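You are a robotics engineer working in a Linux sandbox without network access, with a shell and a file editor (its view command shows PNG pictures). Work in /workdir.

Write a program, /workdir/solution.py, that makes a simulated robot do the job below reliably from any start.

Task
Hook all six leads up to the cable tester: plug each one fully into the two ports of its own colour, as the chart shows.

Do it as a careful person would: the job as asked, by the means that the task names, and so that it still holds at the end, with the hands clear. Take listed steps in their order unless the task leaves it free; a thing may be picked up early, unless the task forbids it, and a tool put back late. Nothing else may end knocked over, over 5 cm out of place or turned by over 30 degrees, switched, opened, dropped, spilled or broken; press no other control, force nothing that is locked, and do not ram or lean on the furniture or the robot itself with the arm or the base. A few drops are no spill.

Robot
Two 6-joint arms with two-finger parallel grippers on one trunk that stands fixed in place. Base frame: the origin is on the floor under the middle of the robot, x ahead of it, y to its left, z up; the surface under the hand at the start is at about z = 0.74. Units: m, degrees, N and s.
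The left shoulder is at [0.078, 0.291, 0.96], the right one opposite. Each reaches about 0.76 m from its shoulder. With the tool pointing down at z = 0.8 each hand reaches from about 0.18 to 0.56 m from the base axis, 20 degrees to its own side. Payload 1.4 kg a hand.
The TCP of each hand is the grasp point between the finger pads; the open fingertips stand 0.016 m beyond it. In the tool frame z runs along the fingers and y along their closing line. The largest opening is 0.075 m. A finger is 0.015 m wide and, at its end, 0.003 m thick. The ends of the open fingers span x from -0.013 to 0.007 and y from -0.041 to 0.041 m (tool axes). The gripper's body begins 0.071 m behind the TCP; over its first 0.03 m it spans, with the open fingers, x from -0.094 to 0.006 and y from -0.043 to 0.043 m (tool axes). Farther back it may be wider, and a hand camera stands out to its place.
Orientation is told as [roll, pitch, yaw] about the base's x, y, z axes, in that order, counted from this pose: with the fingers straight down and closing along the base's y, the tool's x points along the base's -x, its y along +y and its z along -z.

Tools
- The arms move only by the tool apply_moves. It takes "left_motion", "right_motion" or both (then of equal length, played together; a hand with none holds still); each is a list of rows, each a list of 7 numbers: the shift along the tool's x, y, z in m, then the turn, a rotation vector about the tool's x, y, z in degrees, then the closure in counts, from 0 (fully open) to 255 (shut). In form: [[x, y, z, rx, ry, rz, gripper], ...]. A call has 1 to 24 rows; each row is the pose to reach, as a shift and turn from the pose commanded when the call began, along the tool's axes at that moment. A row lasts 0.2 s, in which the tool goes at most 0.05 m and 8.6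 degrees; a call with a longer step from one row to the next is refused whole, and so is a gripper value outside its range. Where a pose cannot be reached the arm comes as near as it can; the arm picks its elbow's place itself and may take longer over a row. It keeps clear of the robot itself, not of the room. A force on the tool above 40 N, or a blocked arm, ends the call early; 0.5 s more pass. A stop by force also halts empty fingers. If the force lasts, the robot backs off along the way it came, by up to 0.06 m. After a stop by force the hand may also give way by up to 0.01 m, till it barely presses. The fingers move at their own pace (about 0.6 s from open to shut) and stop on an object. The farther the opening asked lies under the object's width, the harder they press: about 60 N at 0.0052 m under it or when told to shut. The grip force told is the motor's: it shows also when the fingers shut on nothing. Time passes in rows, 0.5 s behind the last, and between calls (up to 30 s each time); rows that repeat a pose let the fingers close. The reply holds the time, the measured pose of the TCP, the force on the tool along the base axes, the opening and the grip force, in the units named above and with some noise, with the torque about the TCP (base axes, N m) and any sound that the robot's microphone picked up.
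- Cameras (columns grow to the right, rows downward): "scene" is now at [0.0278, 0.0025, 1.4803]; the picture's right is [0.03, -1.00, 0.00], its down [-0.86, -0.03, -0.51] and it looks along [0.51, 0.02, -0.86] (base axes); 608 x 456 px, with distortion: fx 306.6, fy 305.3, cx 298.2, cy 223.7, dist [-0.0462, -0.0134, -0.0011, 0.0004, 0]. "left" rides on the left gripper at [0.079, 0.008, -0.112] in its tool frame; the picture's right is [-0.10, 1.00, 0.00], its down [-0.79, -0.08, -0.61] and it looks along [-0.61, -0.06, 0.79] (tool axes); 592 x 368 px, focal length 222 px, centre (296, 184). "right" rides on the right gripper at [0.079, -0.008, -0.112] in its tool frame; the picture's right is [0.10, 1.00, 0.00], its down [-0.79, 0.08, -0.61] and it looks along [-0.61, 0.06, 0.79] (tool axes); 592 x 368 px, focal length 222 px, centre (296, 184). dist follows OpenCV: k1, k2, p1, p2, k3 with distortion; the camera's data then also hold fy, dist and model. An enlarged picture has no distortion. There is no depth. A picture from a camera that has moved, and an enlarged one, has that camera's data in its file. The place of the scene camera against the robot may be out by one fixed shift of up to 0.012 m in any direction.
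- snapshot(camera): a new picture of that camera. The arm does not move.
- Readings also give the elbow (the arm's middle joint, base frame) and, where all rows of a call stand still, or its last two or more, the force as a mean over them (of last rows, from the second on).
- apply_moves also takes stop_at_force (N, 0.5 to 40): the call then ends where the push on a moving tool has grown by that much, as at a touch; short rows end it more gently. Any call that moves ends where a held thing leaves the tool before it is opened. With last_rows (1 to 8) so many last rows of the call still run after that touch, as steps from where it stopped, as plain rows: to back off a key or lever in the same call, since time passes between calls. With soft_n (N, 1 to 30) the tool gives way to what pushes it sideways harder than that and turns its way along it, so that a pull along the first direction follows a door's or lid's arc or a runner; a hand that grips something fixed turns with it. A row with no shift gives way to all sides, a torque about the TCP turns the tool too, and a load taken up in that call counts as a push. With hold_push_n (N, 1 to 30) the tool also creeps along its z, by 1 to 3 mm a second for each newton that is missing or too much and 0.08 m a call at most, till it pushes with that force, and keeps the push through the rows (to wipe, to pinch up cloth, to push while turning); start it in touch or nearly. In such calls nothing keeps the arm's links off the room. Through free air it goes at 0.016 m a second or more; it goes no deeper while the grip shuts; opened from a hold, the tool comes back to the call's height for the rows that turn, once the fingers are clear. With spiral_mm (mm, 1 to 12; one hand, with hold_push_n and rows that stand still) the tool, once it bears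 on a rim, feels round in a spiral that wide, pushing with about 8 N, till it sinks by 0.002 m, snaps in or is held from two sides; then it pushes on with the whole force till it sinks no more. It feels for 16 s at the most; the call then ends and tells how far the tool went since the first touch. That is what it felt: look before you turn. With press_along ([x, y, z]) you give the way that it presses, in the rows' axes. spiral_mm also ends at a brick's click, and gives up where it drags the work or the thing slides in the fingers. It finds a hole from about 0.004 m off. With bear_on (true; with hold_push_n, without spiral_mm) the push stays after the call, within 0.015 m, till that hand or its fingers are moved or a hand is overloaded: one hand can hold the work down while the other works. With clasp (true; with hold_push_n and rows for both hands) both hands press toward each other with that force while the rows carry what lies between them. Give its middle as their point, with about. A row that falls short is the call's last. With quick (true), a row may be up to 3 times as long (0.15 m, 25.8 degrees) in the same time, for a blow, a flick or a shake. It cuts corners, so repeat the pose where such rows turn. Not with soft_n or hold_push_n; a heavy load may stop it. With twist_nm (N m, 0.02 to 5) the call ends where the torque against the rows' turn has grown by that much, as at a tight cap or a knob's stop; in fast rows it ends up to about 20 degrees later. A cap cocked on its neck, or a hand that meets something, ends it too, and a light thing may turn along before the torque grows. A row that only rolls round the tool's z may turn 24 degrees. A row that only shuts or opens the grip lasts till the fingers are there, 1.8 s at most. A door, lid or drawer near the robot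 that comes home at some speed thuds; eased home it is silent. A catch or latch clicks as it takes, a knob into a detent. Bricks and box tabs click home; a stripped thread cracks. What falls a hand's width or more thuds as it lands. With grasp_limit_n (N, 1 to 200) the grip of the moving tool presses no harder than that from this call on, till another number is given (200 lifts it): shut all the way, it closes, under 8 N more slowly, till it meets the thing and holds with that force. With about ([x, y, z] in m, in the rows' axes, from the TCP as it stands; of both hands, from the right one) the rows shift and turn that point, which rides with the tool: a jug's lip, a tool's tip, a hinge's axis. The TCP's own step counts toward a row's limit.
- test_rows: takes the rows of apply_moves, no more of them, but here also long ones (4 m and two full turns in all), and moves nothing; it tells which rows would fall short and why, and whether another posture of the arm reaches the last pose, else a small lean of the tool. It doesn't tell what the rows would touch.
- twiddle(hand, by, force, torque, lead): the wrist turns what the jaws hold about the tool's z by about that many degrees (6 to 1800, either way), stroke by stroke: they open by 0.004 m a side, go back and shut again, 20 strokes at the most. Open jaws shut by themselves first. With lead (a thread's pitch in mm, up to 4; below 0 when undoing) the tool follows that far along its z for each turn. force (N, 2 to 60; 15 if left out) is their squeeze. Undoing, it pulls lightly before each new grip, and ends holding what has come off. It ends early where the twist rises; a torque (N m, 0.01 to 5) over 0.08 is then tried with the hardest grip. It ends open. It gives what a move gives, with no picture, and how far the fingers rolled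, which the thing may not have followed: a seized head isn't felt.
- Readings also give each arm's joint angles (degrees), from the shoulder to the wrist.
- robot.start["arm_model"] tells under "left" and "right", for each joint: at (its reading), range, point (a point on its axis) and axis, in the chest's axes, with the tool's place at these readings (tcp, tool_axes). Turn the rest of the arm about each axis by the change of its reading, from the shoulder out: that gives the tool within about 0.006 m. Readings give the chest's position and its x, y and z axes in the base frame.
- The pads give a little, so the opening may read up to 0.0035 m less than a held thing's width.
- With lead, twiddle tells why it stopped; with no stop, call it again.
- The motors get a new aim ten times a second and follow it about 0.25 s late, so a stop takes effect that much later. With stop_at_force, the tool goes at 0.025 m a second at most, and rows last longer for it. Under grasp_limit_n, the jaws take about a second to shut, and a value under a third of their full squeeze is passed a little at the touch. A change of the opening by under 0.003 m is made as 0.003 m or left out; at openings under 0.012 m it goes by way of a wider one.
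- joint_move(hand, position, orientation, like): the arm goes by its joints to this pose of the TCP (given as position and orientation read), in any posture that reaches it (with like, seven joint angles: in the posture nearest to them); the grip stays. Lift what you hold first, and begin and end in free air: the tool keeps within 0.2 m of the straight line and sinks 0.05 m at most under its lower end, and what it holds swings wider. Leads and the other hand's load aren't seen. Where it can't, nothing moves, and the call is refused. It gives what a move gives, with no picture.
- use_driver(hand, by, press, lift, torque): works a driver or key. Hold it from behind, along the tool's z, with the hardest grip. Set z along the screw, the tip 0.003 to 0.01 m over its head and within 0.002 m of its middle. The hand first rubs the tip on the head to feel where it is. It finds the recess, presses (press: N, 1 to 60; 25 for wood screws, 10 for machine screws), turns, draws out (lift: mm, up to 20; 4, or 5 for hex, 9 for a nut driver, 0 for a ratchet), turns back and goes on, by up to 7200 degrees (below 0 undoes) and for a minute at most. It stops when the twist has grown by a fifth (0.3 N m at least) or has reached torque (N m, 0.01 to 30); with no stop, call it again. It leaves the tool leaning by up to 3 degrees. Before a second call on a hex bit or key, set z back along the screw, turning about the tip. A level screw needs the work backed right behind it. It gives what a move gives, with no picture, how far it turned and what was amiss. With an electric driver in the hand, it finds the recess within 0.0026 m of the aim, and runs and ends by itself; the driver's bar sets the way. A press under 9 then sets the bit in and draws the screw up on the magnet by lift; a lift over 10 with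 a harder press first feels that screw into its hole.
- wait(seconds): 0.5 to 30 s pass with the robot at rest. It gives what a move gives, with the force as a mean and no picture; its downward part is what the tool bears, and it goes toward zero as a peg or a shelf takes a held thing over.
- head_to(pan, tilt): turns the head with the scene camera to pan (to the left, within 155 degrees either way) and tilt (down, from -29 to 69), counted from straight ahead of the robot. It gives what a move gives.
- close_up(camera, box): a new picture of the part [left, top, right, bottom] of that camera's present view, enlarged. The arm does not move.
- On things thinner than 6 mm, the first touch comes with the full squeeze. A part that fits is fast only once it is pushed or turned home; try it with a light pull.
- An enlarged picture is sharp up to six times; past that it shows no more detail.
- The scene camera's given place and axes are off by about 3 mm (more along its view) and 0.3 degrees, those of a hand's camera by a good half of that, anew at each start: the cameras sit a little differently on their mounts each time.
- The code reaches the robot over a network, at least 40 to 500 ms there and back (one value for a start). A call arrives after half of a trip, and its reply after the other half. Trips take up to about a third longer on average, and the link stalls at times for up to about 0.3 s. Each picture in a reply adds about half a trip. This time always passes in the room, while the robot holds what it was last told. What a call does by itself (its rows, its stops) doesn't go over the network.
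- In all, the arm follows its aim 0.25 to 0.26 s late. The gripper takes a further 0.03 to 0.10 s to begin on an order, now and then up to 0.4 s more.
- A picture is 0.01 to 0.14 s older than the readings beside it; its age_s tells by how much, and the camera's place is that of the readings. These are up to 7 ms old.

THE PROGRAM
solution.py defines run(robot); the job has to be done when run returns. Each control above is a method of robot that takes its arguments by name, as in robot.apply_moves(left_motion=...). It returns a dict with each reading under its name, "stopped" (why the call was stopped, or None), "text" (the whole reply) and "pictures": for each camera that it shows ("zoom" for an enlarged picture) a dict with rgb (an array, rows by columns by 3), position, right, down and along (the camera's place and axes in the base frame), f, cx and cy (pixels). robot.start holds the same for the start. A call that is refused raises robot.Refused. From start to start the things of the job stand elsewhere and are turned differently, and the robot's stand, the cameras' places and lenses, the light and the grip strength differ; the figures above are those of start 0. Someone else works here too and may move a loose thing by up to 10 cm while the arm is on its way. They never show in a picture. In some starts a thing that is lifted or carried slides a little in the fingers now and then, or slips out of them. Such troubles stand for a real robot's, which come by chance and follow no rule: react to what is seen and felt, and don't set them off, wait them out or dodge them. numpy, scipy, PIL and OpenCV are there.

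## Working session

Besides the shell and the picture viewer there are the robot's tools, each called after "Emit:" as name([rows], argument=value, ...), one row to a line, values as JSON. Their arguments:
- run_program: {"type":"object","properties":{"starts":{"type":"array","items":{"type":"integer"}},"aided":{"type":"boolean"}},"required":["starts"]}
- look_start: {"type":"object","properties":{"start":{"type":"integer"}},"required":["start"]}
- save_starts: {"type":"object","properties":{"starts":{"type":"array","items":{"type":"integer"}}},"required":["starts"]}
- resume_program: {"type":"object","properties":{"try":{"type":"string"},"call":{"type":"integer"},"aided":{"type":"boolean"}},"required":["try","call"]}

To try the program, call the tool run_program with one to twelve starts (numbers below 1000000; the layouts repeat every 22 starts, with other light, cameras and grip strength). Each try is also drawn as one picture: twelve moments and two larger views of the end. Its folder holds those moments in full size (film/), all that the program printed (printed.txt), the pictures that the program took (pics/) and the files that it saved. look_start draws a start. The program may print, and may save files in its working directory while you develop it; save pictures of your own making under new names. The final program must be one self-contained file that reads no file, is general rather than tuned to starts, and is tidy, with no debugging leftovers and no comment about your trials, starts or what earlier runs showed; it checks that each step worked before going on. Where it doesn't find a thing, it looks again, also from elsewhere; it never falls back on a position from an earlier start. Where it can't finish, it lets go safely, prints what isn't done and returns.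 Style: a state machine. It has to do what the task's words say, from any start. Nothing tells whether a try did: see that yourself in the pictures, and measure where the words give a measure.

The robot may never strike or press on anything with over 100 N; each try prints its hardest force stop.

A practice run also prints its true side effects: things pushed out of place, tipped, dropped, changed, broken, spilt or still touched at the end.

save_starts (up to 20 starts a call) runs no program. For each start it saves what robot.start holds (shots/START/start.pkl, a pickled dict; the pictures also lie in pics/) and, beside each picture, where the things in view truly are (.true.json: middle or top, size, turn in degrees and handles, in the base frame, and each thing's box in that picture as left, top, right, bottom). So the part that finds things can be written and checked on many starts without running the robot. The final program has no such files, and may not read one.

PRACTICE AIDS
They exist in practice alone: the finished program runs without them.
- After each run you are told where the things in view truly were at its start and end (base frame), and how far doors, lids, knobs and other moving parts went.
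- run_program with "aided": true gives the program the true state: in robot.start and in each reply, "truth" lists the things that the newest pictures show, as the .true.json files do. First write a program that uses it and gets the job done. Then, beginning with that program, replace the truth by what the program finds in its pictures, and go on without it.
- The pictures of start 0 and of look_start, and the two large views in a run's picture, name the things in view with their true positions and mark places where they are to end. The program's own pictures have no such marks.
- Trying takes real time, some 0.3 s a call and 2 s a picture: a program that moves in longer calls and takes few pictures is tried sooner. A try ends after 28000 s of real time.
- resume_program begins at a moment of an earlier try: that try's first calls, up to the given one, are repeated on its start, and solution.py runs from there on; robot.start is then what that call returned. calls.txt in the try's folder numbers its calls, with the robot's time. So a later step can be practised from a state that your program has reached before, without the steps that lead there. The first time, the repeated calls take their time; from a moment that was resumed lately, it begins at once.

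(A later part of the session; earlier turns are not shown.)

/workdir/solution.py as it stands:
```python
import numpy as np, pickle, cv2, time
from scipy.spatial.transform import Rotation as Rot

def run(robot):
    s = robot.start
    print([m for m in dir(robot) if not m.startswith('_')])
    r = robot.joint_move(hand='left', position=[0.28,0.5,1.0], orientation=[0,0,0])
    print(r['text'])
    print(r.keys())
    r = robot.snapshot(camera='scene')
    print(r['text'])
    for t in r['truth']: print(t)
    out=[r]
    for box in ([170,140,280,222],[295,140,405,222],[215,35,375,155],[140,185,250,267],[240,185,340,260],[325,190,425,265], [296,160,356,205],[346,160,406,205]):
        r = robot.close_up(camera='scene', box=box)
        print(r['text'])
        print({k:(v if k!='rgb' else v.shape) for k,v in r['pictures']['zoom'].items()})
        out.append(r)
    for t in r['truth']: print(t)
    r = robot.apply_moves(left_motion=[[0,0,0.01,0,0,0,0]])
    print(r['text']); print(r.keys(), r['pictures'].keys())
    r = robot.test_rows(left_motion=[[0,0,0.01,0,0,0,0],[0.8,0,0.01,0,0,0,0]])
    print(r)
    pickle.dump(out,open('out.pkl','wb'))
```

```bash
cd /workdir && ls -R runs/002_start0 && cut -c1-400 runs/002_start0/printed.txt | grep -v "'name'" | head -150; cat runs/002_start0/calls.txt
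```

```text
runs/002_start0:
calls.txt
film
film.png
out.pkl
pics
printed.txt
solution.py

runs/002_start0/film:
00_0s.png
01_0s.png
02_0s.png
03_2s.png
04_2s.png
05_2s.png
06_2s.png
07_2s.png
08_2s.png
09_4s.png
10_4s.png
11_4s.png

runs/002_start0/pics:
000_left.json
000_left.png
000_right.json
000_right.png
000_scene.json
000_scene.png
002_scene.json
002_scene.png
003_zoom.json
003_zoom.png
004_zoom.json
004_zoom.png
005_zoom.json
005_zoom.png
006_zoom.json
006_zoom.png
007_zoom.json
007_zoom.png
008_zoom.json
008_zoom.png
009_zoom.json
009_zoom.png
010_zoom.json
010_zoom.png
['Refused', 'start']
time_s: 1.5
left_position: [0.2807, 0.4997, 0.9995]
left_orientation: [0.7, -0.2, 1.8]
left_force: [-3.2, -1.6, -1.7]
left_ft_torque: [0.0, -0.03, 0.05]
left_gripper_width: 0.0749
left_gripper_force: 0.1
left_joint angles: [-37.0, 12.9, 0.0, 85.7, 80.9, 90.5, -35.2]
left_elbow: [0.123, 0.3472, 1.217]
right_position: [0.2655, -0.4488, 0.9981]
right_orientation: [-0.2, 0.6, -0.5]
right_force: [0.3, -0.5, 0.3]
right_ft_torque: [0.01, -0.02, 0.0]
right_gripper_width: 0.0749
right_gripper_force: 0.1
right_joint angles: [-30.6, 4.5, 0.0, 96.0, 80.0, 90.5, -30.1]
right_elbow: [0.0951, -0.3211, 1.223]
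chest position: [0.0, 0.0001, 0.96]
chest axes: [[1.0, 0.0001, 0.0], [-0.0001, 1.0, 0.0], [0.0, 0.0, 1.0]]
head pan, tilt: [2.0, 59.1]
dict_keys(['stopped', 'text', 'time_s', 'left_position', 'left_orientation', 'left_force', 'left_ft_torque', 'left_gripper_width', 'left_gripper_force', 'left_joint angles', 'left_elbow', 'right_position', 'right_orientation', 'right_force', 'right_ft_torque', 'right_gripper_width', 'right_gripper_force', 'right_joint angles', 'right_elbow', 'chest position', 'chest axes', 'head pan, tilt', 'truth
taken
5.45 times; it has an f, cx and cy of its own
{'position': array([0.0277, 0.0025, 1.4803]), 'right': array([ 0.0342, -0.9994,  0.    ]), 'down': array([-0.8578, -0.0293, -0.5131]), 'along': array([ 0.5128,  0.0175, -0.8583]), 'f': 1670.1, 'cx': 707.3, 'cy': 463.2, 'age_s': 0.04, 'rgb': (454, 608, 3)}
5.47 times; it has an f, cx and cy of its own
{'position': array([0.0278, 0.0025, 1.4803]), 'right': array([ 0.0341, -0.9994,  0.    ]), 'down': array([-0.8578, -0.0293, -0.5131]), 'along': array([ 0.5129,  0.0175, -0.8583]), 'f': 1678.4, 'cx': 17.9, 'cy': 463.5, 'age_s': 0.027, 'rgb': (454, 608, 3)}
3.64 times; it has an f, cx and cy of its own
{'position': array([0.0278, 0.0025, 1.4803]), 'right': array([ 0.0341, -0.9994,  0.    ]), 'down': array([-0.8578, -0.0293, -0.5131]), 'along': array([ 0.5129,  0.0175, -0.8583]), 'f': 1115.2, 'cx': 316.3, 'cy': 705.5, 'age_s': 0.024, 'rgb': (454, 608, 3)}
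5.41 times; it has an f, cx and cy of its own
{'position': array([0.0278, 0.0025, 1.4803]), 'right': array([ 0.0341, -0.9994,  0.    ]), 'down': array([-0.8578, -0.0293, -0.5131]), 'along': array([ 0.5129,  0.0175, -0.8583]), 'f': 1657.6, 'cx': 868.5, 'cy': 213.8, 'age_s': 0.045, 'rgb': (454, 608, 3)}
6.02 times; it has an f, cx and cy of its own
{'position': array([0.0278, 0.0025, 1.4803]), 'right': array([ 0.0341, -0.9994,  0.    ]), 'down': array([-0.8578, -0.0293, -0.5131]), 'along': array([ 0.5129,  0.0175, -0.8583]), 'f': 1846.2, 'cx': 353.7, 'cy': 234.1, 'age_s': 0.042, 'rgb': (454, 608, 3)}
5.98 times; it has an f, cx and cy of its own
{'position': array([0.0278, 0.0025, 1.4803]), 'right': array([ 0.0341, -0.9994,  0.    ]), 'down': array([-0.8578, -0.0293, -0.5131]), 'along': array([ 0.5129,  0.0175, -0.8583]), 'f': 1833.5, 'cx': -159.0, 'cy': 203.6, 'age_s': 0.019, 'rgb': (454, 608, 3)}
10.01 times; it has an f, cx and cy of its own
{'position': array([0.0278, 0.0025, 1.4803]), 'right': array([ 0.0341, -0.9994,  0.    ]), 'down': array([-0.8578, -0.0293, -0.5131]), 'along': array([ 0.5129,  0.0175, -0.8583]), 'f': 3070.0, 'cx': 24.8, 'cy': 642.1, 'age_s': 0.046, 'rgb': (454, 608, 3)}
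9.97 times; it has an f, cx and cy of its own
{'position': array([0.0278, 0.0025, 1.4803]), 'right': array([ 0.0341, -0.9994,  0.    ]), 'down': array([-0.8578, -0.0292, -0.5131]), 'along': array([ 0.5129,  0.0175, -0.8583]), 'f': 3055.8, 'cx': -475.4, 'cy': 641.3, 'age_s': 0.043, 'rgb': (454, 608, 3)}
time_s: 3.6
left_position: [0.2765, 0.499, 0.9906]
left_orientation: [0.0, 0.8, 0.5]
left_force: [1.5, 0.5, 1.2]
left_ft_torque: [0.02, 0.04, 0.03]
left_gripper_width: 0.0749
left_gripper_force: 0.0
left_joint angles: [-37.2, 12.9, 0.0, 88.0, 79.8, 90.5, -36.7]
left_elbow: [0.123, 0.3482, 1.217]
right_position: [0.2654, -0.449, 0.9981]
right_orientation: [-0.2, 0.6, -0.5]
right_force: [0.6, -0.9, 1.2]
right_ft_torque: [0.0, 0.01, 0.02]
right_gripper_width: 0.0749
right_gripper_force: 0.0
right_joint angles: [-30.7, 4.5, 0.0, 96.0, 80.0, 90.5, -30.2]
right_elbow: [0.0951, -0.3211, 1.223]
left joints allow a turn about the tool's z of: [80.0, -160.0]
chest position: [0.0, -0.0, 0.96]
chest axes: [[1.0, 0.0, 0.0], [0.0, 1.0, 0.0], [0.0, 0.0, 1.0]]
head pan, tilt: [2.0, 59.1]
dict_keys(['stopped', 'text', 'time_s', 'left_position', 'left_orientation', 'left_force', 'left_ft_torque', 'left_gripper_width', 'left_gripper_force', 'left_joint angles', 'left_elbow', 'right_position', 'right_orientation', 'right_force', 'right_ft_torque', 'right_gripper_width', 'right_gripper_force', 'right_joint angles', 'right_elbow', "left joints allow a turn about the tool's z of", 'chest
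1 1.5 s joint_move
2 1.6 s snapshot
3 1.8 s close_up
4 2.0 s close_up
5 2.1 s close_up
6 2.2 s close_up
7 2.4 s close_up
8 2.5 s close_up
9 2.6 s close_up
10 2.8 s close_up
11 3.6 s apply_moves
12 3.7 s test_rows
```

View /workdir/runs/002_start0/film.png

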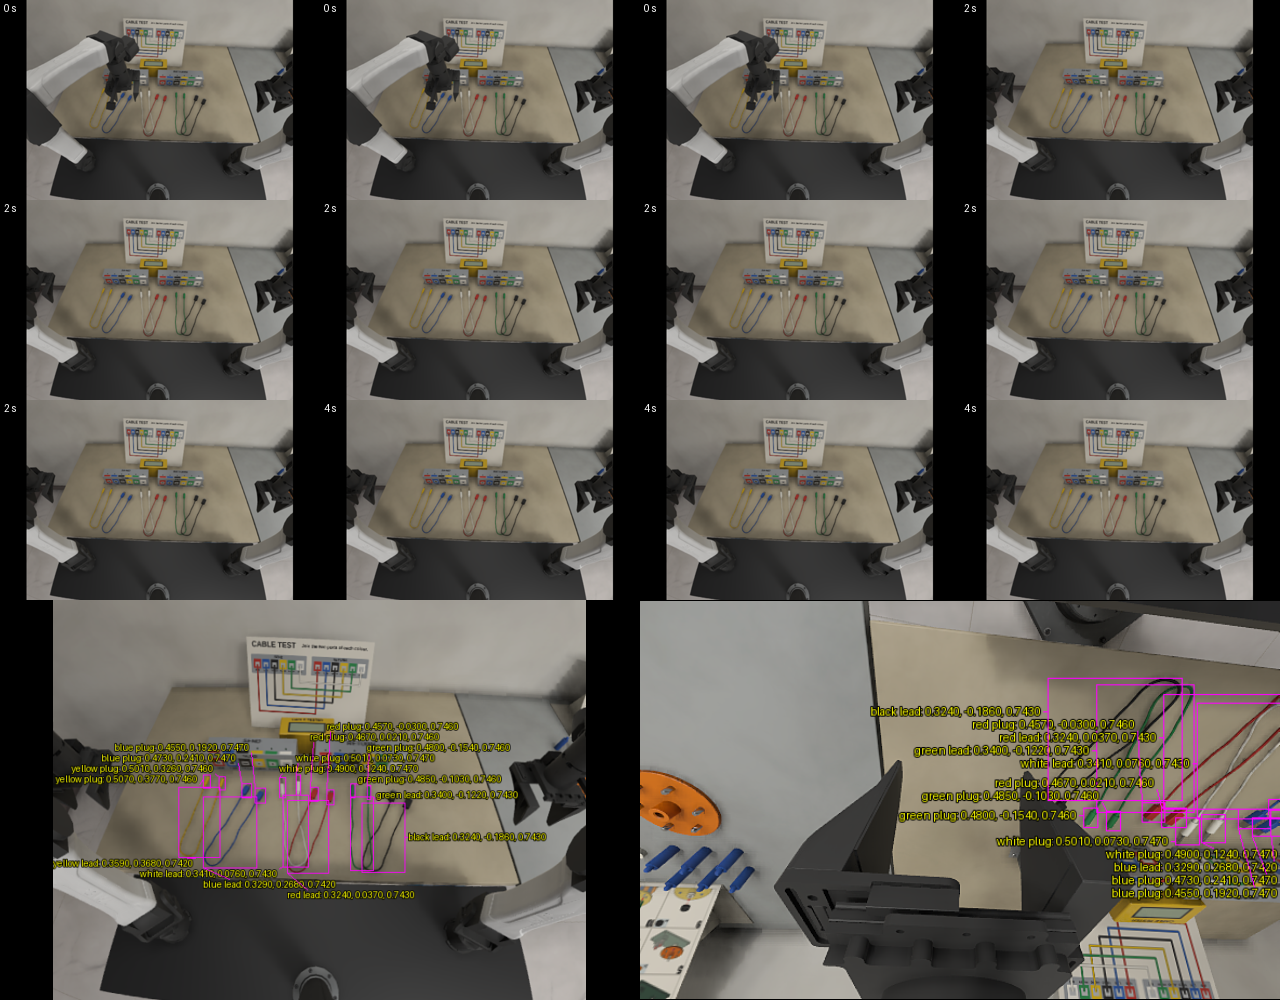

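```bash
cd /workdir && cat > mont.py <<'EOF'
import sys,cv2,numpy as np,glob,os
def mont(files,out,cols=3,scale=1.0,label=True):
    ims=[cv2.imread(f) if isinstance(f,str) else f for f in files]
    ims=[cv2.resize(i,None,fx=scale,fy=scale,interpolation=cv2.INTER_AREA if scale<1 else cv2.INTER_CUBIC) for i in ims]
    h=max(i.shape[0] for i in ims); w=max(i.shape[1] for i in ims)
    rows=(len(ims)+cols-1)//cols
    M=np.zeros((rows*h,cols*w,3),np.uint8)
    for k,i in enumerate(ims):
        r,c=divmod(k,cols)
        M[r*h:r*h+i.shape[0],c*w:c*w+i.shape[1]]=i
        if label and isinstance(files[k],str): cv2.putText(M,os.path.basename(files[k])[:-4],(c*w+3,r*h+14),0,0.45,(0,255,255),1)
    cv2.imwrite(out,M)
if __name__=='__main__':
    mont(sys.argv[4:],sys.argv[1],int(sys.argv[2]),float(sys.argv[3]))
EOF
python3 mont.py v/a.png 3 1 runs/002_start0/pics/*zoom.png; tail -1 runs/002_start0/printed.txt | cut -c1-600
```

```text
{'stopped': None, 'text': 'left hand would fall short: row 2 (row 2: joint 6 at its end (1 is at the shoulder); short by 0.43 m and 0.0 degrees; no clear posture reaches the last pose from here)', 'left hand would fall short': 'row 2 (row 2: joint 6 at its end (1 is at the shoulder); short by 0.43 m and 0.0 degrees; no clear posture reaches the last pose from here)', 'truth': [{'name': 'white lead', 'centre': [0.341, 0.076, 0.743], 'corners': [[0.248, 0.038, 0.743], [0.465, 0.071, 0.747], [0.454, 0.119, 0.747], [0.237, 0.074, 0.746]], 'top_z': 0.747}, {'name': 'white plug', 'centre': [0.49, 0.
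```

View /workdir/v/a.png

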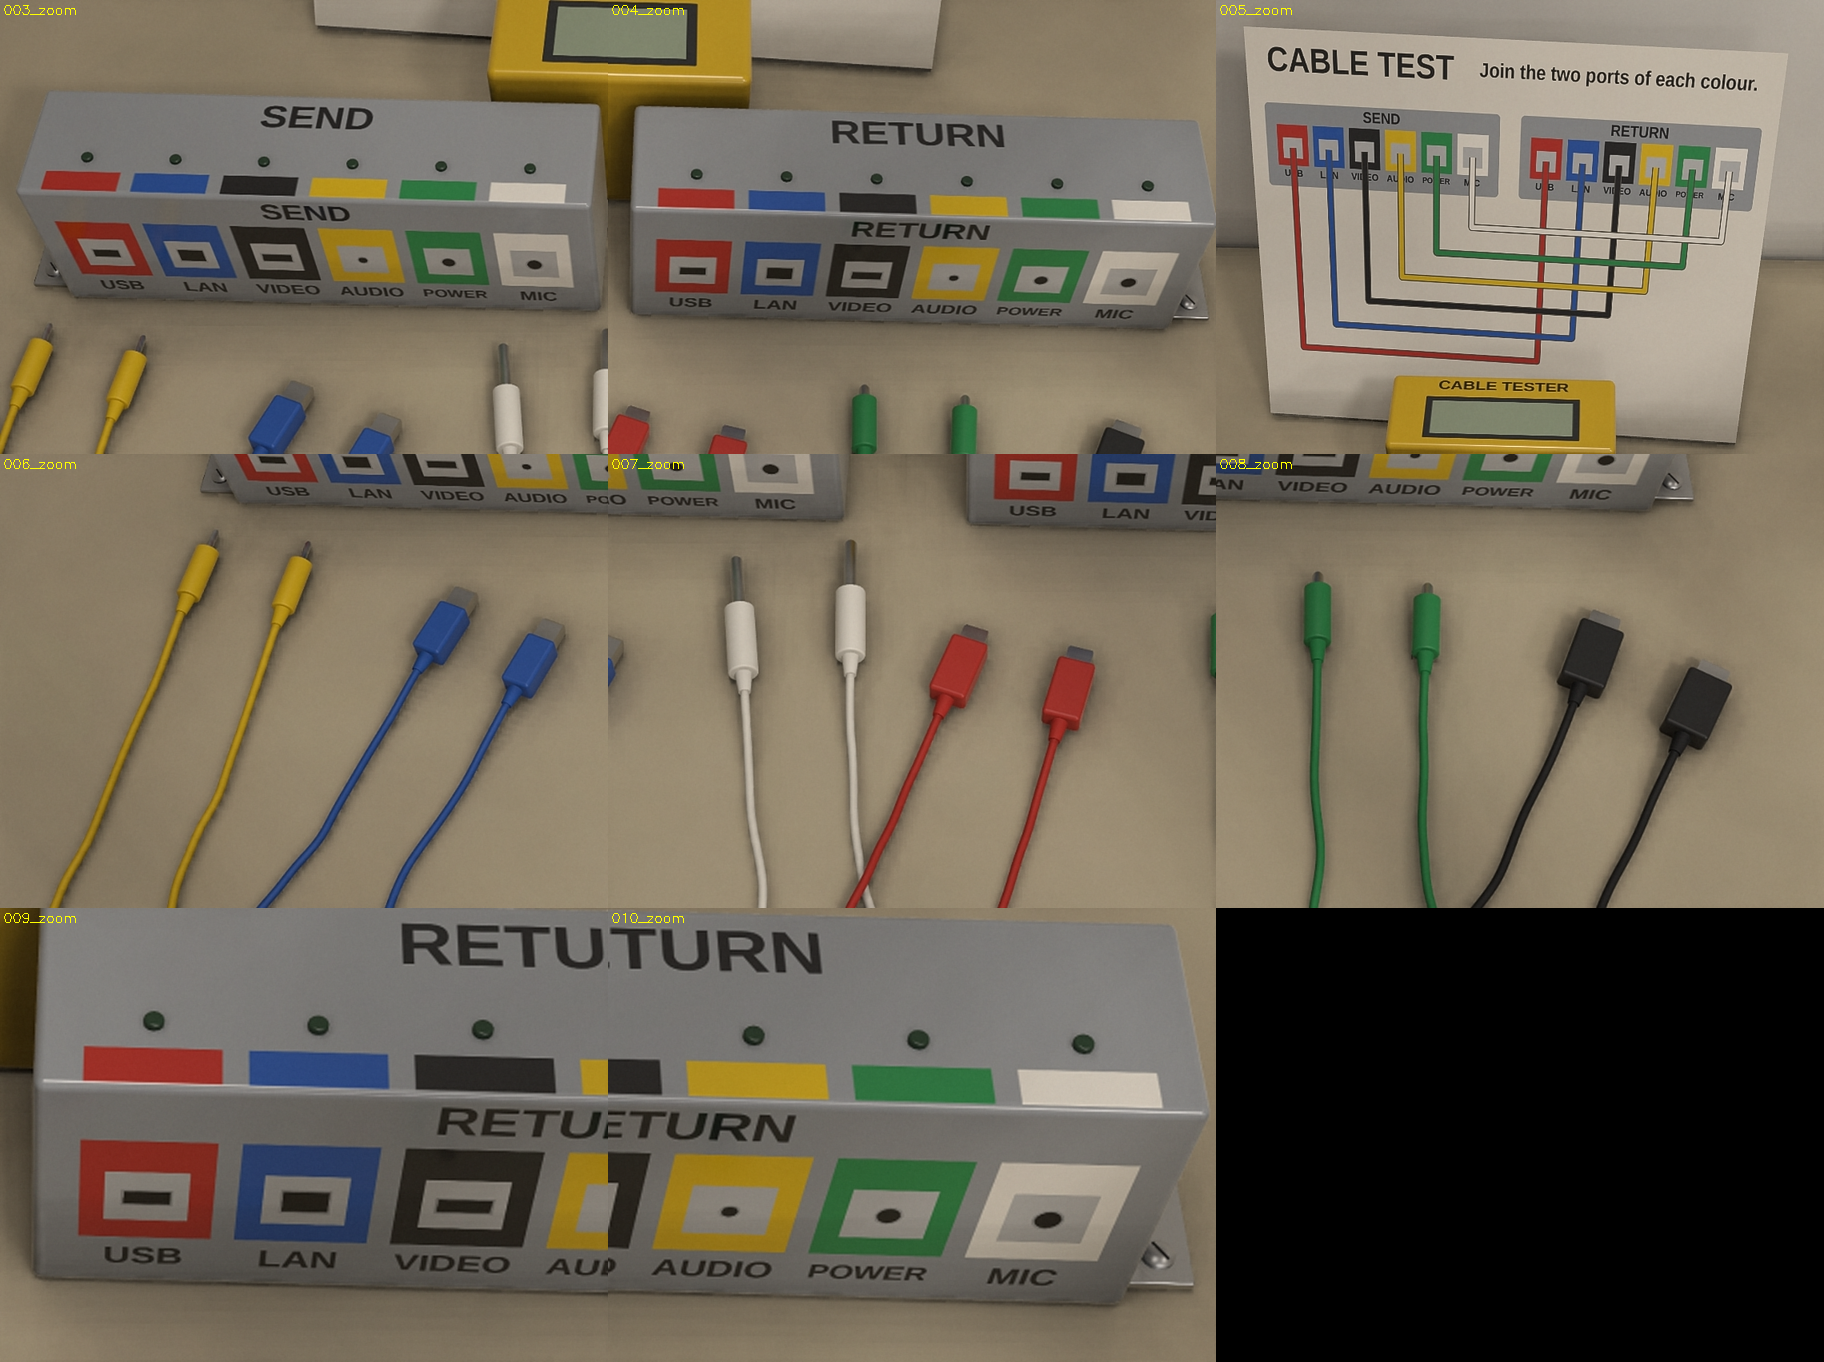

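```bash
cd /workdir && cat > geo0.py <<'EOF'
import pickle,numpy as np,cv2
out=pickle.load(open('runs/002_start0/out.pkl','rb'))
Z=[o['pictures']['zoom'] for o in out[1:]]
def ray(p,u,v):
    d=p['along']+p['right']*(u-p['cx'])/p['f']+p['down']*(v-p['cy'])/p['f']
    return p['position'],d
def onz(p,u,v,z):
    o,d=ray(p,u,v); return o+d*(z-o[2])/d[2]
def onplane(p,u,v,P,n):
    o,d=ray(p,u,v); return o+d*((P-o)@n)/(d@n)
np.set_printoptions(precision=4,suppress=True)
a=onz(Z[6],38,1277-908,.74); b=onz(Z[7],1120-608,1304-908,.74)
print(a,b,np.linalg.norm(a-b))
c=onz(Z[0],75,296,.74); d=onz(Z[0],600,311,.74); print(c,d)
t=(b-c)/np.linalg.norm(b-c); n=np.cross([0,0,1],t)
print(t,n)
def f(k,u,v): 
    x=onplane(Z[k],u,v,a,n); return np.array([(x-a)@t,x[2]-.74])
for nm,k,pts in [('red',6,[(81,1140),(218,1144),(211,1239),(78,1235)]),('hole',6,[(147,1198),(305,1202),(464,1207)]),('hole',7,[(729-608,1212),(888-608,1216),(1047-608,1220)]),('top',6,[(38,1081),(600,1097)])]:
    print(nm,[f(k,u,v-908) for u,v in pts])
print([f(0,u,v) for u,v in [(106,253),(191,255),(277,258),(362,260),(448,262),(534,264)]])
print('plugs',onz(Z[5],1318-1216,615-454,.7465),onz(Z[5],1318-1216,573-454,.7465),onz(Z[5],1318-1216,662-454,.7465))
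print('plugs',onz(Z[4],850-608,542-454,.747),onz(Z[4],850-608,675-454,.747))
EOF
python3 geo0.py
```

```text
[0.5647 0.0169 0.74  ] [ 0.5649 -0.2721  0.74  ] 0.2889960007199473
[0.5651 0.3684 0.74  ] [0.5648 0.0795 0.74  ]
[-0.0003 -1.      0.    ] [ 1.     -0.0003  0.    ]
red [array([0.0117, 0.0653]), array([0.0499, 0.0651]), array([0.0502, 0.0211]), array([0.0116, 0.0213])]
hole [array([0.031 , 0.0397]), array([0.076 , 0.0399]), array([0.1213, 0.0396])]
hole [array([0.1668, 0.0397]), array([0.212 , 0.0398]), array([0.2572, 0.04  ])]
top [array([-0.0003,  0.0902]), array([0.1519, 0.0899])]
[array([-0.3219,  0.0397]), array([-0.2766,  0.04  ]), array([-0.2311,  0.0394]), array([-0.186 ,  0.0397]), array([-0.1405,  0.0401]), array([-0.0951,  0.0404])]
plugs [ 0.494  -0.1051  0.7465] [ 0.5178 -0.106   0.7465] [ 0.4681 -0.1041  0.7465]
plugs [0.5468 0.0745 0.747 ] [0.4713 0.0696 0.747 ]
```

```bash
cd /workdir && cat > kin.py <<'EOF'
import numpy as np, pickle
from scipy.spatial.transform import Rotation as Rot
from scipy.optimize import least_squares
R0=np.diag([-1.,1,-1])
def rpy2R(o): return Rot.from_euler('xyz',o,degrees=True).as_matrix()@R0
def R2rpy(R): return Rot.from_matrix(R@R0.T).as_euler('xyz',degrees=True)
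J=[0,1,3,4,5,6]
class Kin:
    def __init__(s,start,h):
        m=start['arm_model'][h]
        s.at=np.array(m['at'])[J]; s.rng=np.array(m['range'])[J]
        s.pt=np.array(m['point'])[J]+[0,0,.96]; s.ax=np.array(m['axis'])[J]; s.ax/=np.linalg.norm(s.ax,axis=1)[:,None]
        s.tcp=np.array(m['tcp'])+[0,0,.96]; s.R=Rot.from_matrix(np.array(m['tool_axes']).T).as_matrix()
    def fk(s,q,full=False):
        R=np.eye(3);t=np.zeros(3);P=[];A=[]
        for i in range(6):
            P.append(R@s.pt[i]+t);A.append(R@s.ax[i])
            Ri=Rot.from_rotvec(s.ax[i]*np.radians(q[i]-s.at[i])).as_matrix()
            t=t+R@(s.pt[i]-Ri@s.pt[i]); R=R@Ri
        if full: return R@s.tcp+t,R@s.R,np.array(P),np.array(A)
        return R@s.tcp+t,R@s.R
    def ik(s,p,R,q0=None):
        def f(q):
            a,b=s.fk(q); return np.r_[a-p,.2*Rot.from_matrix(b@R.T).as_rotvec()]
        r=least_squares(f,np.clip(s.at if q0 is None else q0,s.rng[:,0]+.1,s.rng[:,1]-.1),bounds=(s.rng[:,0],s.rng[:,1]))
        return r.x,np.linalg.norm(r.fun)
if __name__=='__main__':
    np.set_printoptions(precision=3,suppress=True,linewidth=200)
    st=pickle.load(open('shots/0/start.pkl','rb'))
    k=Kin(st,'left')
    p,R=k.fk([-37.0, 12.9, 85.7, 80.9, 90.5, -35.2]); print(p,R2rpy(R))
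    print(k.fk([0,0,90,0,90,0],True))
    for pitch in (0,-10,-20,-30,-40):
        print('pitch',pitch,rpy2R([0,pitch,0])[:,2])
        for x,y in [(.42,.3),(.52,.3),(.52,.1),(.52,0),(.52,-.1),(.52,-.15),(.52,-.25)]:
            q,e=k.ik(np.array([x,y,.78]),rpy2R([0,pitch,0]))
            print('  ',x,y,q.round(0),round(e,4))
EOF
python3 kin.py
```

```text
[0.28 0.5  1.  ] [ 0.698 -0.116  1.803]
(array([0.565, 0.3  , 1.24 ]), array([[-0., -0.,  1.],
       [ 0.,  1.,  0.],
       [-1.,  0., -0.]]), array([[0.06 , 0.3  , 0.919],
       [0.08 , 0.3  , 0.96 ],
       [0.08 , 0.3  , 1.224],
       [0.325, 0.3  , 1.284],
       [0.399, 0.3  , 1.324],
       [0.434, 0.3  , 1.284]]), array([[ 0.,  0., -1.],
       [-0.,  1.,  0.],
       [-0.,  1., -0.],
       [-0.,  1.,  0.],
       [ 0., -0.,  1.],
       [-1., -0.,  0.]]))
pitch 0 [ 0.  0. -1.]
   0.42 0.3 [ 0. 41. 96. 43. 90.  0.] 0.0
   0.52 0.3 [ 0. 64. 52. 64. 90.  0.] 0.0
   0.52 0.1 [22. 83. 14. 82. 90. 22.] 0.0061
   0.52 0 [31. 83. 14. 75. 90. 31.] 0.0343
   0.52 -0.1 [38. 84. 14. 67. 90. 40.] 0.0701
   0.52 -0.15 [42. 84. 14. 62. 90. 44.] 0.0905
   0.52 -0.25 [48. 86. 14. 51. 91. 51.] 0.1355
pitch -10 [ 0.174  0.    -0.985]
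   0.42 0.3 [  0.  33. 109.  28.  90.   0.] 0.0
   0.52 0.3 [ 0. 52. 74. 44. 90.  0.] 0.0
   0.52 0.1 [23. 64. 52. 55. 94. 23.] 0.0
   0.52 0 [32. 83. 14. 72. 95. 32.] 0.0115
   0.52 -0.1 [40. 84. 14. 64. 96. 40.] 0.0494
   0.52 -0.15 [43. 84. 14. 59. 97. 43.] 0.0708
   0.52 -0.25 [49. 86. 14. 48. 98. 49.] 0.1181
pitch -20 [ 0.342  0.    -0.94 ]
   0.42 0.3 [  0.  27. 121.  12.  90.   0.] 0.0
   0.52 0.3 [ 0. 44. 91. 25. 90.  0.] 0.0
   0.52 0.1 [24. 53. 73. 35. 98. 23.] 0.0
   0.52 0 [ 34.  68.  44.  51. 101.  32.] 0.0
   0.52 -0.1 [ 42.  84.  14.  61. 103.  39.] 0.029
   0.52 -0.15 [ 45.  85.  14.  56. 104.  42.] 0.0515
   0.52 -0.25 [ 51.  86.  14.  45. 105.  46.] 0.101
pitch -30 [ 0.5    0.    -0.866]
   0.42 0.3 [  0.  22. 133.  -4.  90.   0.] 0.0
   0.52 0.3 [  0.  38. 105.   7.  90.   0.] 0.0
   0.52 0.1 [ 26.  46.  89.  18. 103.  23.] 0.0
   0.52 0 [ 36.  58.  66.  31. 107.  32.] 0.0
   0.52 -0.1 [ 44.  84.  14.  57. 110.  39.] 0.0092
   0.52 -0.15 [ 47.  85.  14.  52. 111.  41.] 0.0327
   0.52 -0.25 [ 53.  87.  14.  41. 112.  44.] 0.0844
pitch -40 [ 0.643  0.    -0.766]
   0.42 0.3 [  0.  20. 143. -23.  90.   0.] 0.0
   0.52 0.3 [  0.  34. 117. -11.  90.   0.] 0.0
   0.52 0.1 [ 27.  42. 101.  -0. 107.  22.] 0.0
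   0.52 0 [ 38.  52.  81.  13. 113.  31.] 0.0
   0.52 -0.1 [ 46.  72.  42.  36. 118.  38.] 0.0
   0.52 -0.15 [ 49.  86.  14.  48. 119.  40.] 0.0148
   0.52 -0.25 [ 54.  88.  14.  35. 119.  41.] 0.0686
```

```bash
cd /workdir && cat > lib0.py <<'EOF'
import numpy as np, pickle, cv2, time
from scipy.spatial.transform import Rotation as Rot
from scipy.optimize import least_squares
np.set_printoptions(precision=4,suppress=True,linewidth=200)
R0=np.diag([-1.,1,-1])
def rpy2R(o): return Rot.from_euler('xyz',o,degrees=True).as_matrix()@R0
def R2rpy(R): return Rot.from_matrix(R@R0.T).as_euler('xyz',degrees=True)
J=[0,1,3,4,5,6]
class Kin:
    def __init__(s,start,h):
        m=start['arm_model'][h]
        s.at=np.array(m['at'])[J]; s.rng=np.array(m['range'])[J]
        s.pt=np.array(m['point'])[J]+[0,0,.96]; s.ax=np.array(m['axis'])[J]; s.ax/=np.linalg.norm(s.ax,axis=1)[:,None]
        s.tcp=np.array(m['tcp'])+[0,0,.96]; s.R=Rot.from_matrix(np.array(m['tool_axes']).T).as_matrix()
    def fk(s,q,full=False):
        R=np.eye(3);t=np.zeros(3);P=[];A=[]
        for i in range(6):
            P.append(R@s.pt[i]+t);A.append(R@s.ax[i])
            Ri=Rot.from_rotvec(s.ax[i]*np.radians(q[i]-s.at[i])).as_matrix()
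            t=t+R@(s.pt[i]-Ri@s.pt[i]); R=R@Ri
        if full: return R@s.tcp+t,R@s.R,np.array(P),np.array(A)
        return R@s.tcp+t,R@s.R
    def ik(s,p,R,q0=None):
        def f(q):
            a,b=s.fk(q); return np.r_[a-p,.2*Rot.from_matrix(b@R.T).as_rotvec()]
        r=least_squares(f,np.clip(s.at if q0 is None else q0,s.rng[:,0]+.1,s.rng[:,1]-.1),bounds=(s.rng[:,0],s.rng[:,1]))
        return r.x,np.linalg.norm(r.fun)
LOG=[]
class Rec:
    def __init__(s,robot): s.r=robot; s.last=robot.start; LOG.append(('start',{},robot.start,{}))
    def __getattr__(s,n):
        def f(_x=None,**k):
            t=time.time(); r=getattr(s.r,n)(**k); LOG.append((n,k,r,dict(_x or {},dt=time.time()-t)))
            if 'left_position' in r: s.last=r
            return r
        return f
class Arm:
    def __init__(s,rb,h):
        s.rb=rb;s.h=h;s.k=Kin(rb.r.start,h) if 'arm_model' in rb.r.start else None
        s.p,s.R=s.pose(); s.g=0
    def pose(s): return np.array(s.rb.last[s.h+'_position']),rpy2R(s.rb.last[s.h+'_orientation'])
    def q(s): return np.array(s.rb.last[s.h+'_joint angles'])[J]
    def jm(s,p,o):
        s.p,s.R=np.array(p,float),rpy2R(o)
        return s.rb.joint_move(dict(h=s.h,p=s.p,R=s.R),hand=s.h,position=list(map(float,p)),orientation=list(map(float,o)))
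    def go(s,p=None,R=None,w=None,step=.03,hold=0,**kw):
        p=s.p if p is None else np.array(p,float); R=s.R if R is None else R
        if w is not None: s.g=float(np.clip(255*(1-w/.075),0,255))
        d=s.R.T@(p-s.p); rv=Rot.from_matrix(s.R.T@R).as_rotvec(degrees=True)
        n=int(max(1,np.ceil(np.linalg.norm(d)/step),np.ceil(np.linalg.norm(rv)/7)))
        rows=[[*map(float,d*i/n),*map(float,rv*i/n),s.g] for i in list(range(1,n+1))+[n]*hold]
        s.p,s.R=p,R
        return s.rb.apply_moves(dict(h=s.h,p=s.p,R=s.R),**{s.h+'_motion':rows},**kw)
    def say(s,t=''):
        r=s.rb.last;h=s.h
        print(t,r['time_s'],'cmd',s.p,R2rpy(s.R).round(1),'is',r[h+'_position'],r[h+'_orientation'],'F',r[h+'_force'],'w',r[h+'_gripper_width'],r[h+'_gripper_force'],r['stopped'],'dt %.1f'%LOG[-1][3].get('dt',0))
def run(robot):
    t=time.time()
    try: main(Rec(robot))
    finally:
        pickle.dump(LOG,open('log.pkl','wb')); print('real',time.time()-t)
EOF
cat lib0.py - > solution.py <<'EOF'
def main(rb):
    L=Arm(rb,'left'); R=Arm(rb,'right')
    L.jm([.40,.21,.86],[0,-25,-21]); L.say()
    rb.snapshot(camera='left')
    L.go([.45,.194,.80],w=.04); L.say()
    rb.snapshot(camera='left')
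    L.go([.45,.194,.775]); L.say()
    rb.snapshot(camera='left')
    rb.close_up(camera='left',box=[196,122,396,246])
    R.jm([.42,-.02,.80],[0,-40,70]); R.say()
    rb.snapshot(camera='right')
    rb.snapshot(camera='scene')
    r=L.go([.45,.194,.745],step=.004,stop_at_force=6); L.say(); print(r['text'])
    rb.snapshot(camera='left')
    rb.close_up(camera='right',box=[246,122,466,266])
    L.go(w=0); L.say()
    rb.snapshot(camera='left')
    rb.close_up(camera='left',box=[196,122,396,246])
    rb.close_up(camera='right',box=[246,122,466,266])
    for l in LOG[1:]: print(l[0],round(l[3]['dt'],1),end='; ')
EOF
```

```text
(no output)
```

Emit:
run_program(starts=[0], aided=true)

```text
start 0: the program ran to its end; ended at 9 s after 17 calls; force stops 0; side effects: test blue lead b is still touched; picture: runs/003_start0/film.png
truly, at the start (base frame, m): white lead middle [0.341, 0.076, 0.743]; white plug middle [0.49, 0.124, 0.747], turned -81.0 degrees; white plug middle [0.501, 0.073, 0.747], turned -87.0 degrees; yellow lead middle [0.359, 0.368, 0.742]; yellow plug middle [0.507, 0.377, 0.746], turned -97.0 degrees; yellow plug middle [0.501, 0.326, 0.746], turned -97.0 degrees; green lead middle [0.34, -0.122, 0.743]; green plug middle [0.485, -0.103, 0.746], turned -93.0 degrees; green plug middle [0.48, -0.154, 0.746], turned -96.0 degrees; blue lead middle [0.329, 0.268, 0.742]; blue plug middle [0.473, 0.241, 0.747], turned -111.0 degrees; blue plug middle [0.455, 0.192, 0.747], turned -111.0 degrees; red lead middle [0.324, 0.037, 0.743]; red plug middle [0.467, 0.021, 0.746], turned -109.0 degrees; red plug middle [0.457, -0.03, 0.746], turned -104.0 degrees; black lead middle [0.324, -0.186, 0.743]
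truly, at the end (base frame, m): white lead middle [0.341, 0.076, 0.743]; white plug middle [0.49, 0.124, 0.747], turned -81.0 degrees; white plug middle [0.501, 0.073, 0.747], turned -87.0 degrees; yellow lead middle [0.359, 0.368, 0.742]; yellow plug middle [0.507, 0.377, 0.746], turned -97.0 degrees; yellow plug middle [0.501, 0.326, 0.746], turned -97.0 degrees; green lead middle [0.34, -0.122, 0.743]; green plug middle [0.485, -0.103, 0.746], turned -93.0 degrees; green plug middle [0.48, -0.154, 0.746], turned -96.0 degrees; blue lead middle [0.328, 0.267, 0.742]; blue plug middle [0.473, 0.241, 0.747], turned -111.0 degrees; blue plug middle [0.454, 0.19, 0.747], turned -109.0 degrees; red lead middle [0.324, 0.037, 0.743]; red plug middle [0.467, 0.021, 0.746], turned -109.0 degrees; red plug middle [0.457, -0.03, 0.746], turned -104.0 degrees; black lead middle [0.324, -0.186, 0.743]
 1.2 cmd [0.4  0.21 0.86] [  0. -25. -21.] is [0.3866, 0.2141, 0.858] [-0.6, -21.5, -18.5] F [0.4, 0.2, 1.5] w 0.0749 0.1 None dt 0.6
 2.5 cmd [0.45  0.194 0.8  ] [  0. -25. -21.] is [0.4452, 0.1953, 0.7987] [-0.1, -23.9, -20.8] F [-2.5, 0.9, 1.6] w 0.04 0.2 None dt 0.6
 3.4 cmd [0.45  0.194 0.775] [  0. -25. -21.] is [0.4463, 0.1946, 0.7747] [-0.1, -23.8, -20.8] F [-0.7, 0.2, 2.3] w 0.04 0.1 None dt 0.4
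 5.2 cmd [ 0.42 -0.02  0.8 ] [  0. -40.  70.] is [0.4148, -0.0261, 0.7978] [1.4, -37.9, 68.2] F [-1.0, 0.1, 1.8] w 0.0749 0.1 None dt 0.8
 7.8 cmd [0.45  0.194 0.745] [  0. -25. -21.] is [0.449, 0.1943, 0.7526] [0.0, -24.4, -20.8] F [-2.8, 0.5, 1.6] w 0.04 0.1 stopped in row 8 (left hand): the force on the tool changed by as much as was asked; the commanded pose now lies on the row's line, as far along as the tool got dt 1.2
time_s: 7.8
left_position: [0.449, 0.1943, 0.7526]
left_orientation: [0.0, -24.4, -20.8]
left_force: [-2.8, 0.5, 1.6]
left_ft_torque: [-0.04, 0.01, 0.01]
left_gripper_width: 0.04
left_gripper_force: 0.1
left_joint angles: [14.8, 35.4, 0.0, 115.6, 4.7, 87.5, -5.5]
left_elbow: [0.2272, 0.2559, 1.1748]
right_position: [0.4197, -0.0215, 0.8007]
right_orientation: [0.2, -39.6, 69.2]
right_force: [-0.1, 0.1, -0.3]
right_ft_torque: [0.02, 0.04, -0.01]
right_gripper_width: 0.0749
right_gripper_force: 0.1
right_joint angles: [32.2, 32.7, 0.0, 111.4, 2.6, 67.3, -30.2]
right_elbow: [0.1981, -0.2129, 1.1821]
left joints allow a turn about the tool's z of: [110.0, -130.0]
chest position: [0.0, -0.0, 0.96]
chest axes: [[1.0, 0.0, 0.0], [0.0, 1.0, 0.0], [0.0, 0.0, 1.0]]
head pan, tilt: [2.0, 59.1]
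stopped in row 8 (left hand): the force on the tool changed by as much as was asked; the commanded pose now lies on the row's line, as far along as the tool got
 9.0 cmd [0.45  0.194 0.745] [  0. -25. -21.] is [0.4487, 0.1955, 0.7523] [0.3, -24.4, -20.8] F [1.2, 0.0, 2.8] w 0.0151 60.0 None dt 1.0
joint_move 0.6; snapshot 0.5; apply_moves 0.6; snapshot 0.4; apply_moves 0.4; snapshot 0.4; close_up 0.3; joint_move 0.8; snapshot 0.5; snapshot 0.4; apply_moves 1.2; snapshot 0.3; close_up 0.3; apply_moves 1.0; snapshot 0.4; close_up 0.3; close_up 0.4; real 8.893833637237549
```

```bash
cd /workdir; python3 mont.py v/a.png 3 1 $(ls runs/003_start0/pics/*.png | tail -n +4)
```

```text
(no output)
```

View /workdir/v/a.png

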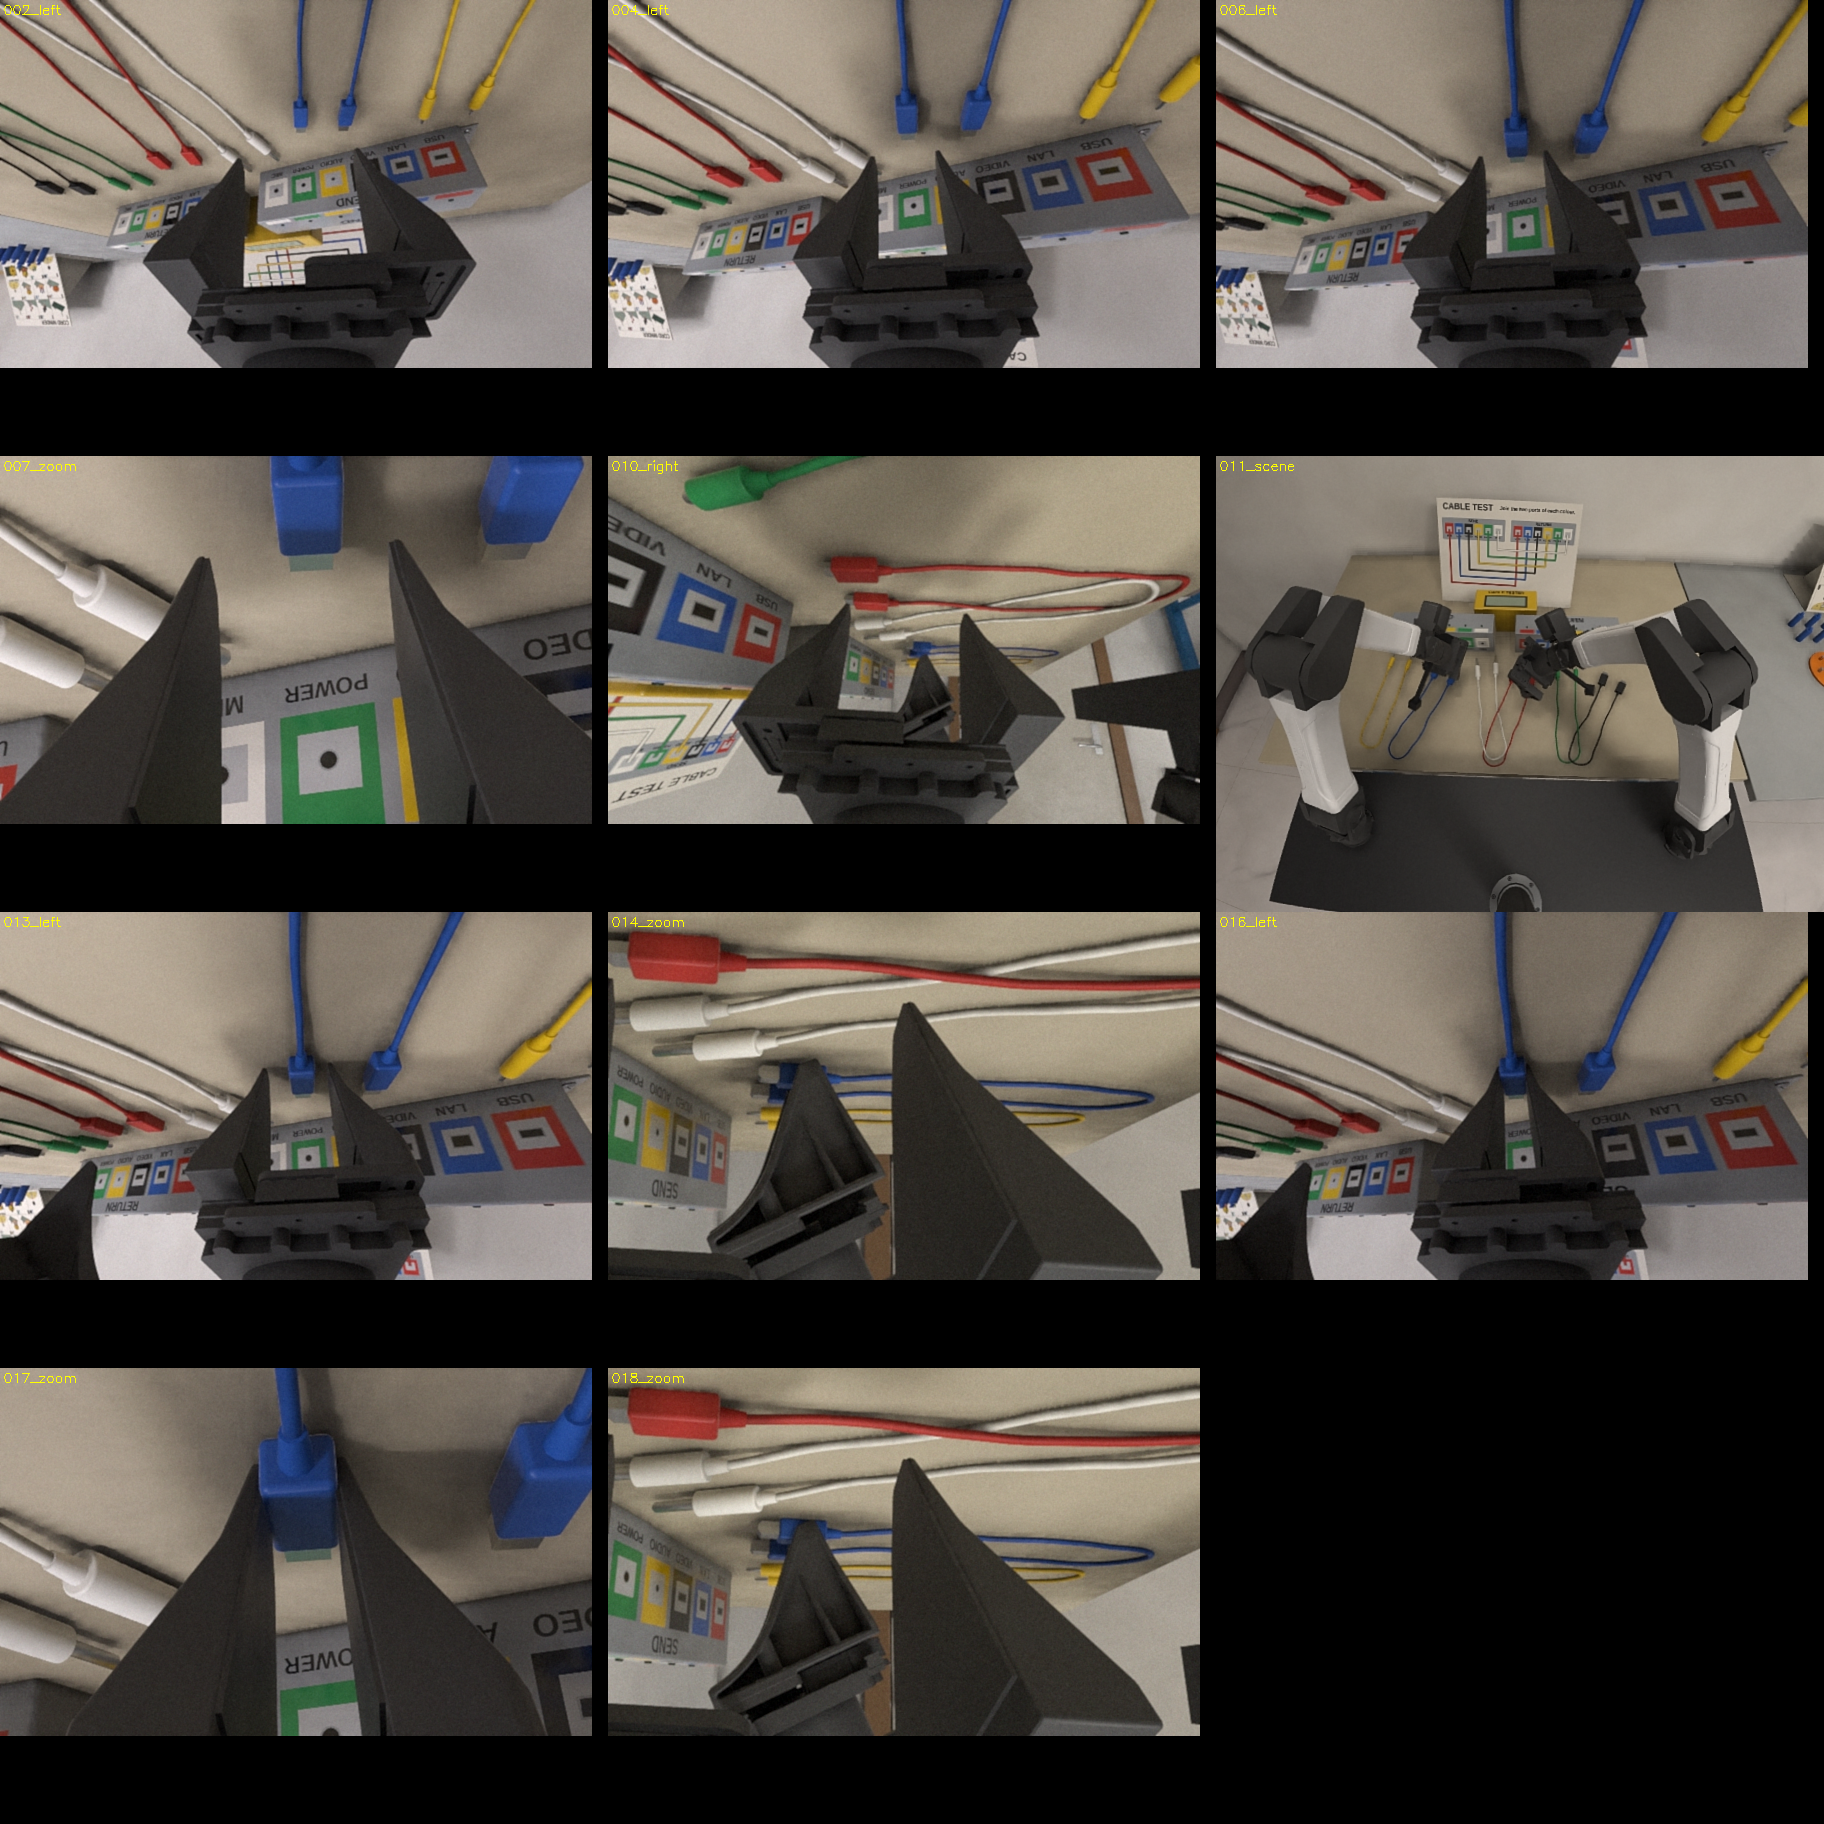

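```bash
cd /workdir && cat lib0.py - > solution.py <<'EOF'
def main(rb):
    L=Arm(rb,'left'); R=Arm(rb,'right')
    rng=np.random.default_rng(0)
    for A,ys in ((L,[.36,.28,.2,.12,.04,-.03]),(R,[-.3,-.22,-.14,-.06,.02])):
        A.jm([.42,ys[0],.86],[0,-40,0])
        for y in ys:
            for x,z,yaw,pit in ((.40,.84,rng.uniform(-25,25),-30),(.44,.785,rng.uniform(-25,25),-40),(.51,.79,0,-40)):
                A.go([x,y,z],rpy2R([0,pit,yaw]),w=.075 if x<.5 else .02,hold=1)
                rb.snapshot(camera=A.h)
        A.go([.50,ys[2],.79],rpy2R([0,-40,0]),w=.075,hold=1)
        rb.snapshot(camera=A.h)
        if A is L:
            q0,_=A.k.ik(A.p,A.R,A.q())
            for s in [.3,.6,.9,1.2,1.5,2,1.7,1.4,1.1,.8,.5,.2,-.1,-.4,-.8,-1.2,-1.6,-2,-1.6,-1.2,-.8,-.4,0,0,0]:
                p,Rr=A.k.fk(q0+s*np.array([.5,.5,.5,1,1,1]))
                A.go(p,Rr)
                rb.snapshot(camera=A.h)
            rb.wait(seconds=3); rb.snapshot(camera=A.h)
        A.go([.40,A.p[1],.9])
        A.jm([.3,.5*(1 if A is L else -1),1.0],[0,0,0])
EOF
```

```text
(no output)
```

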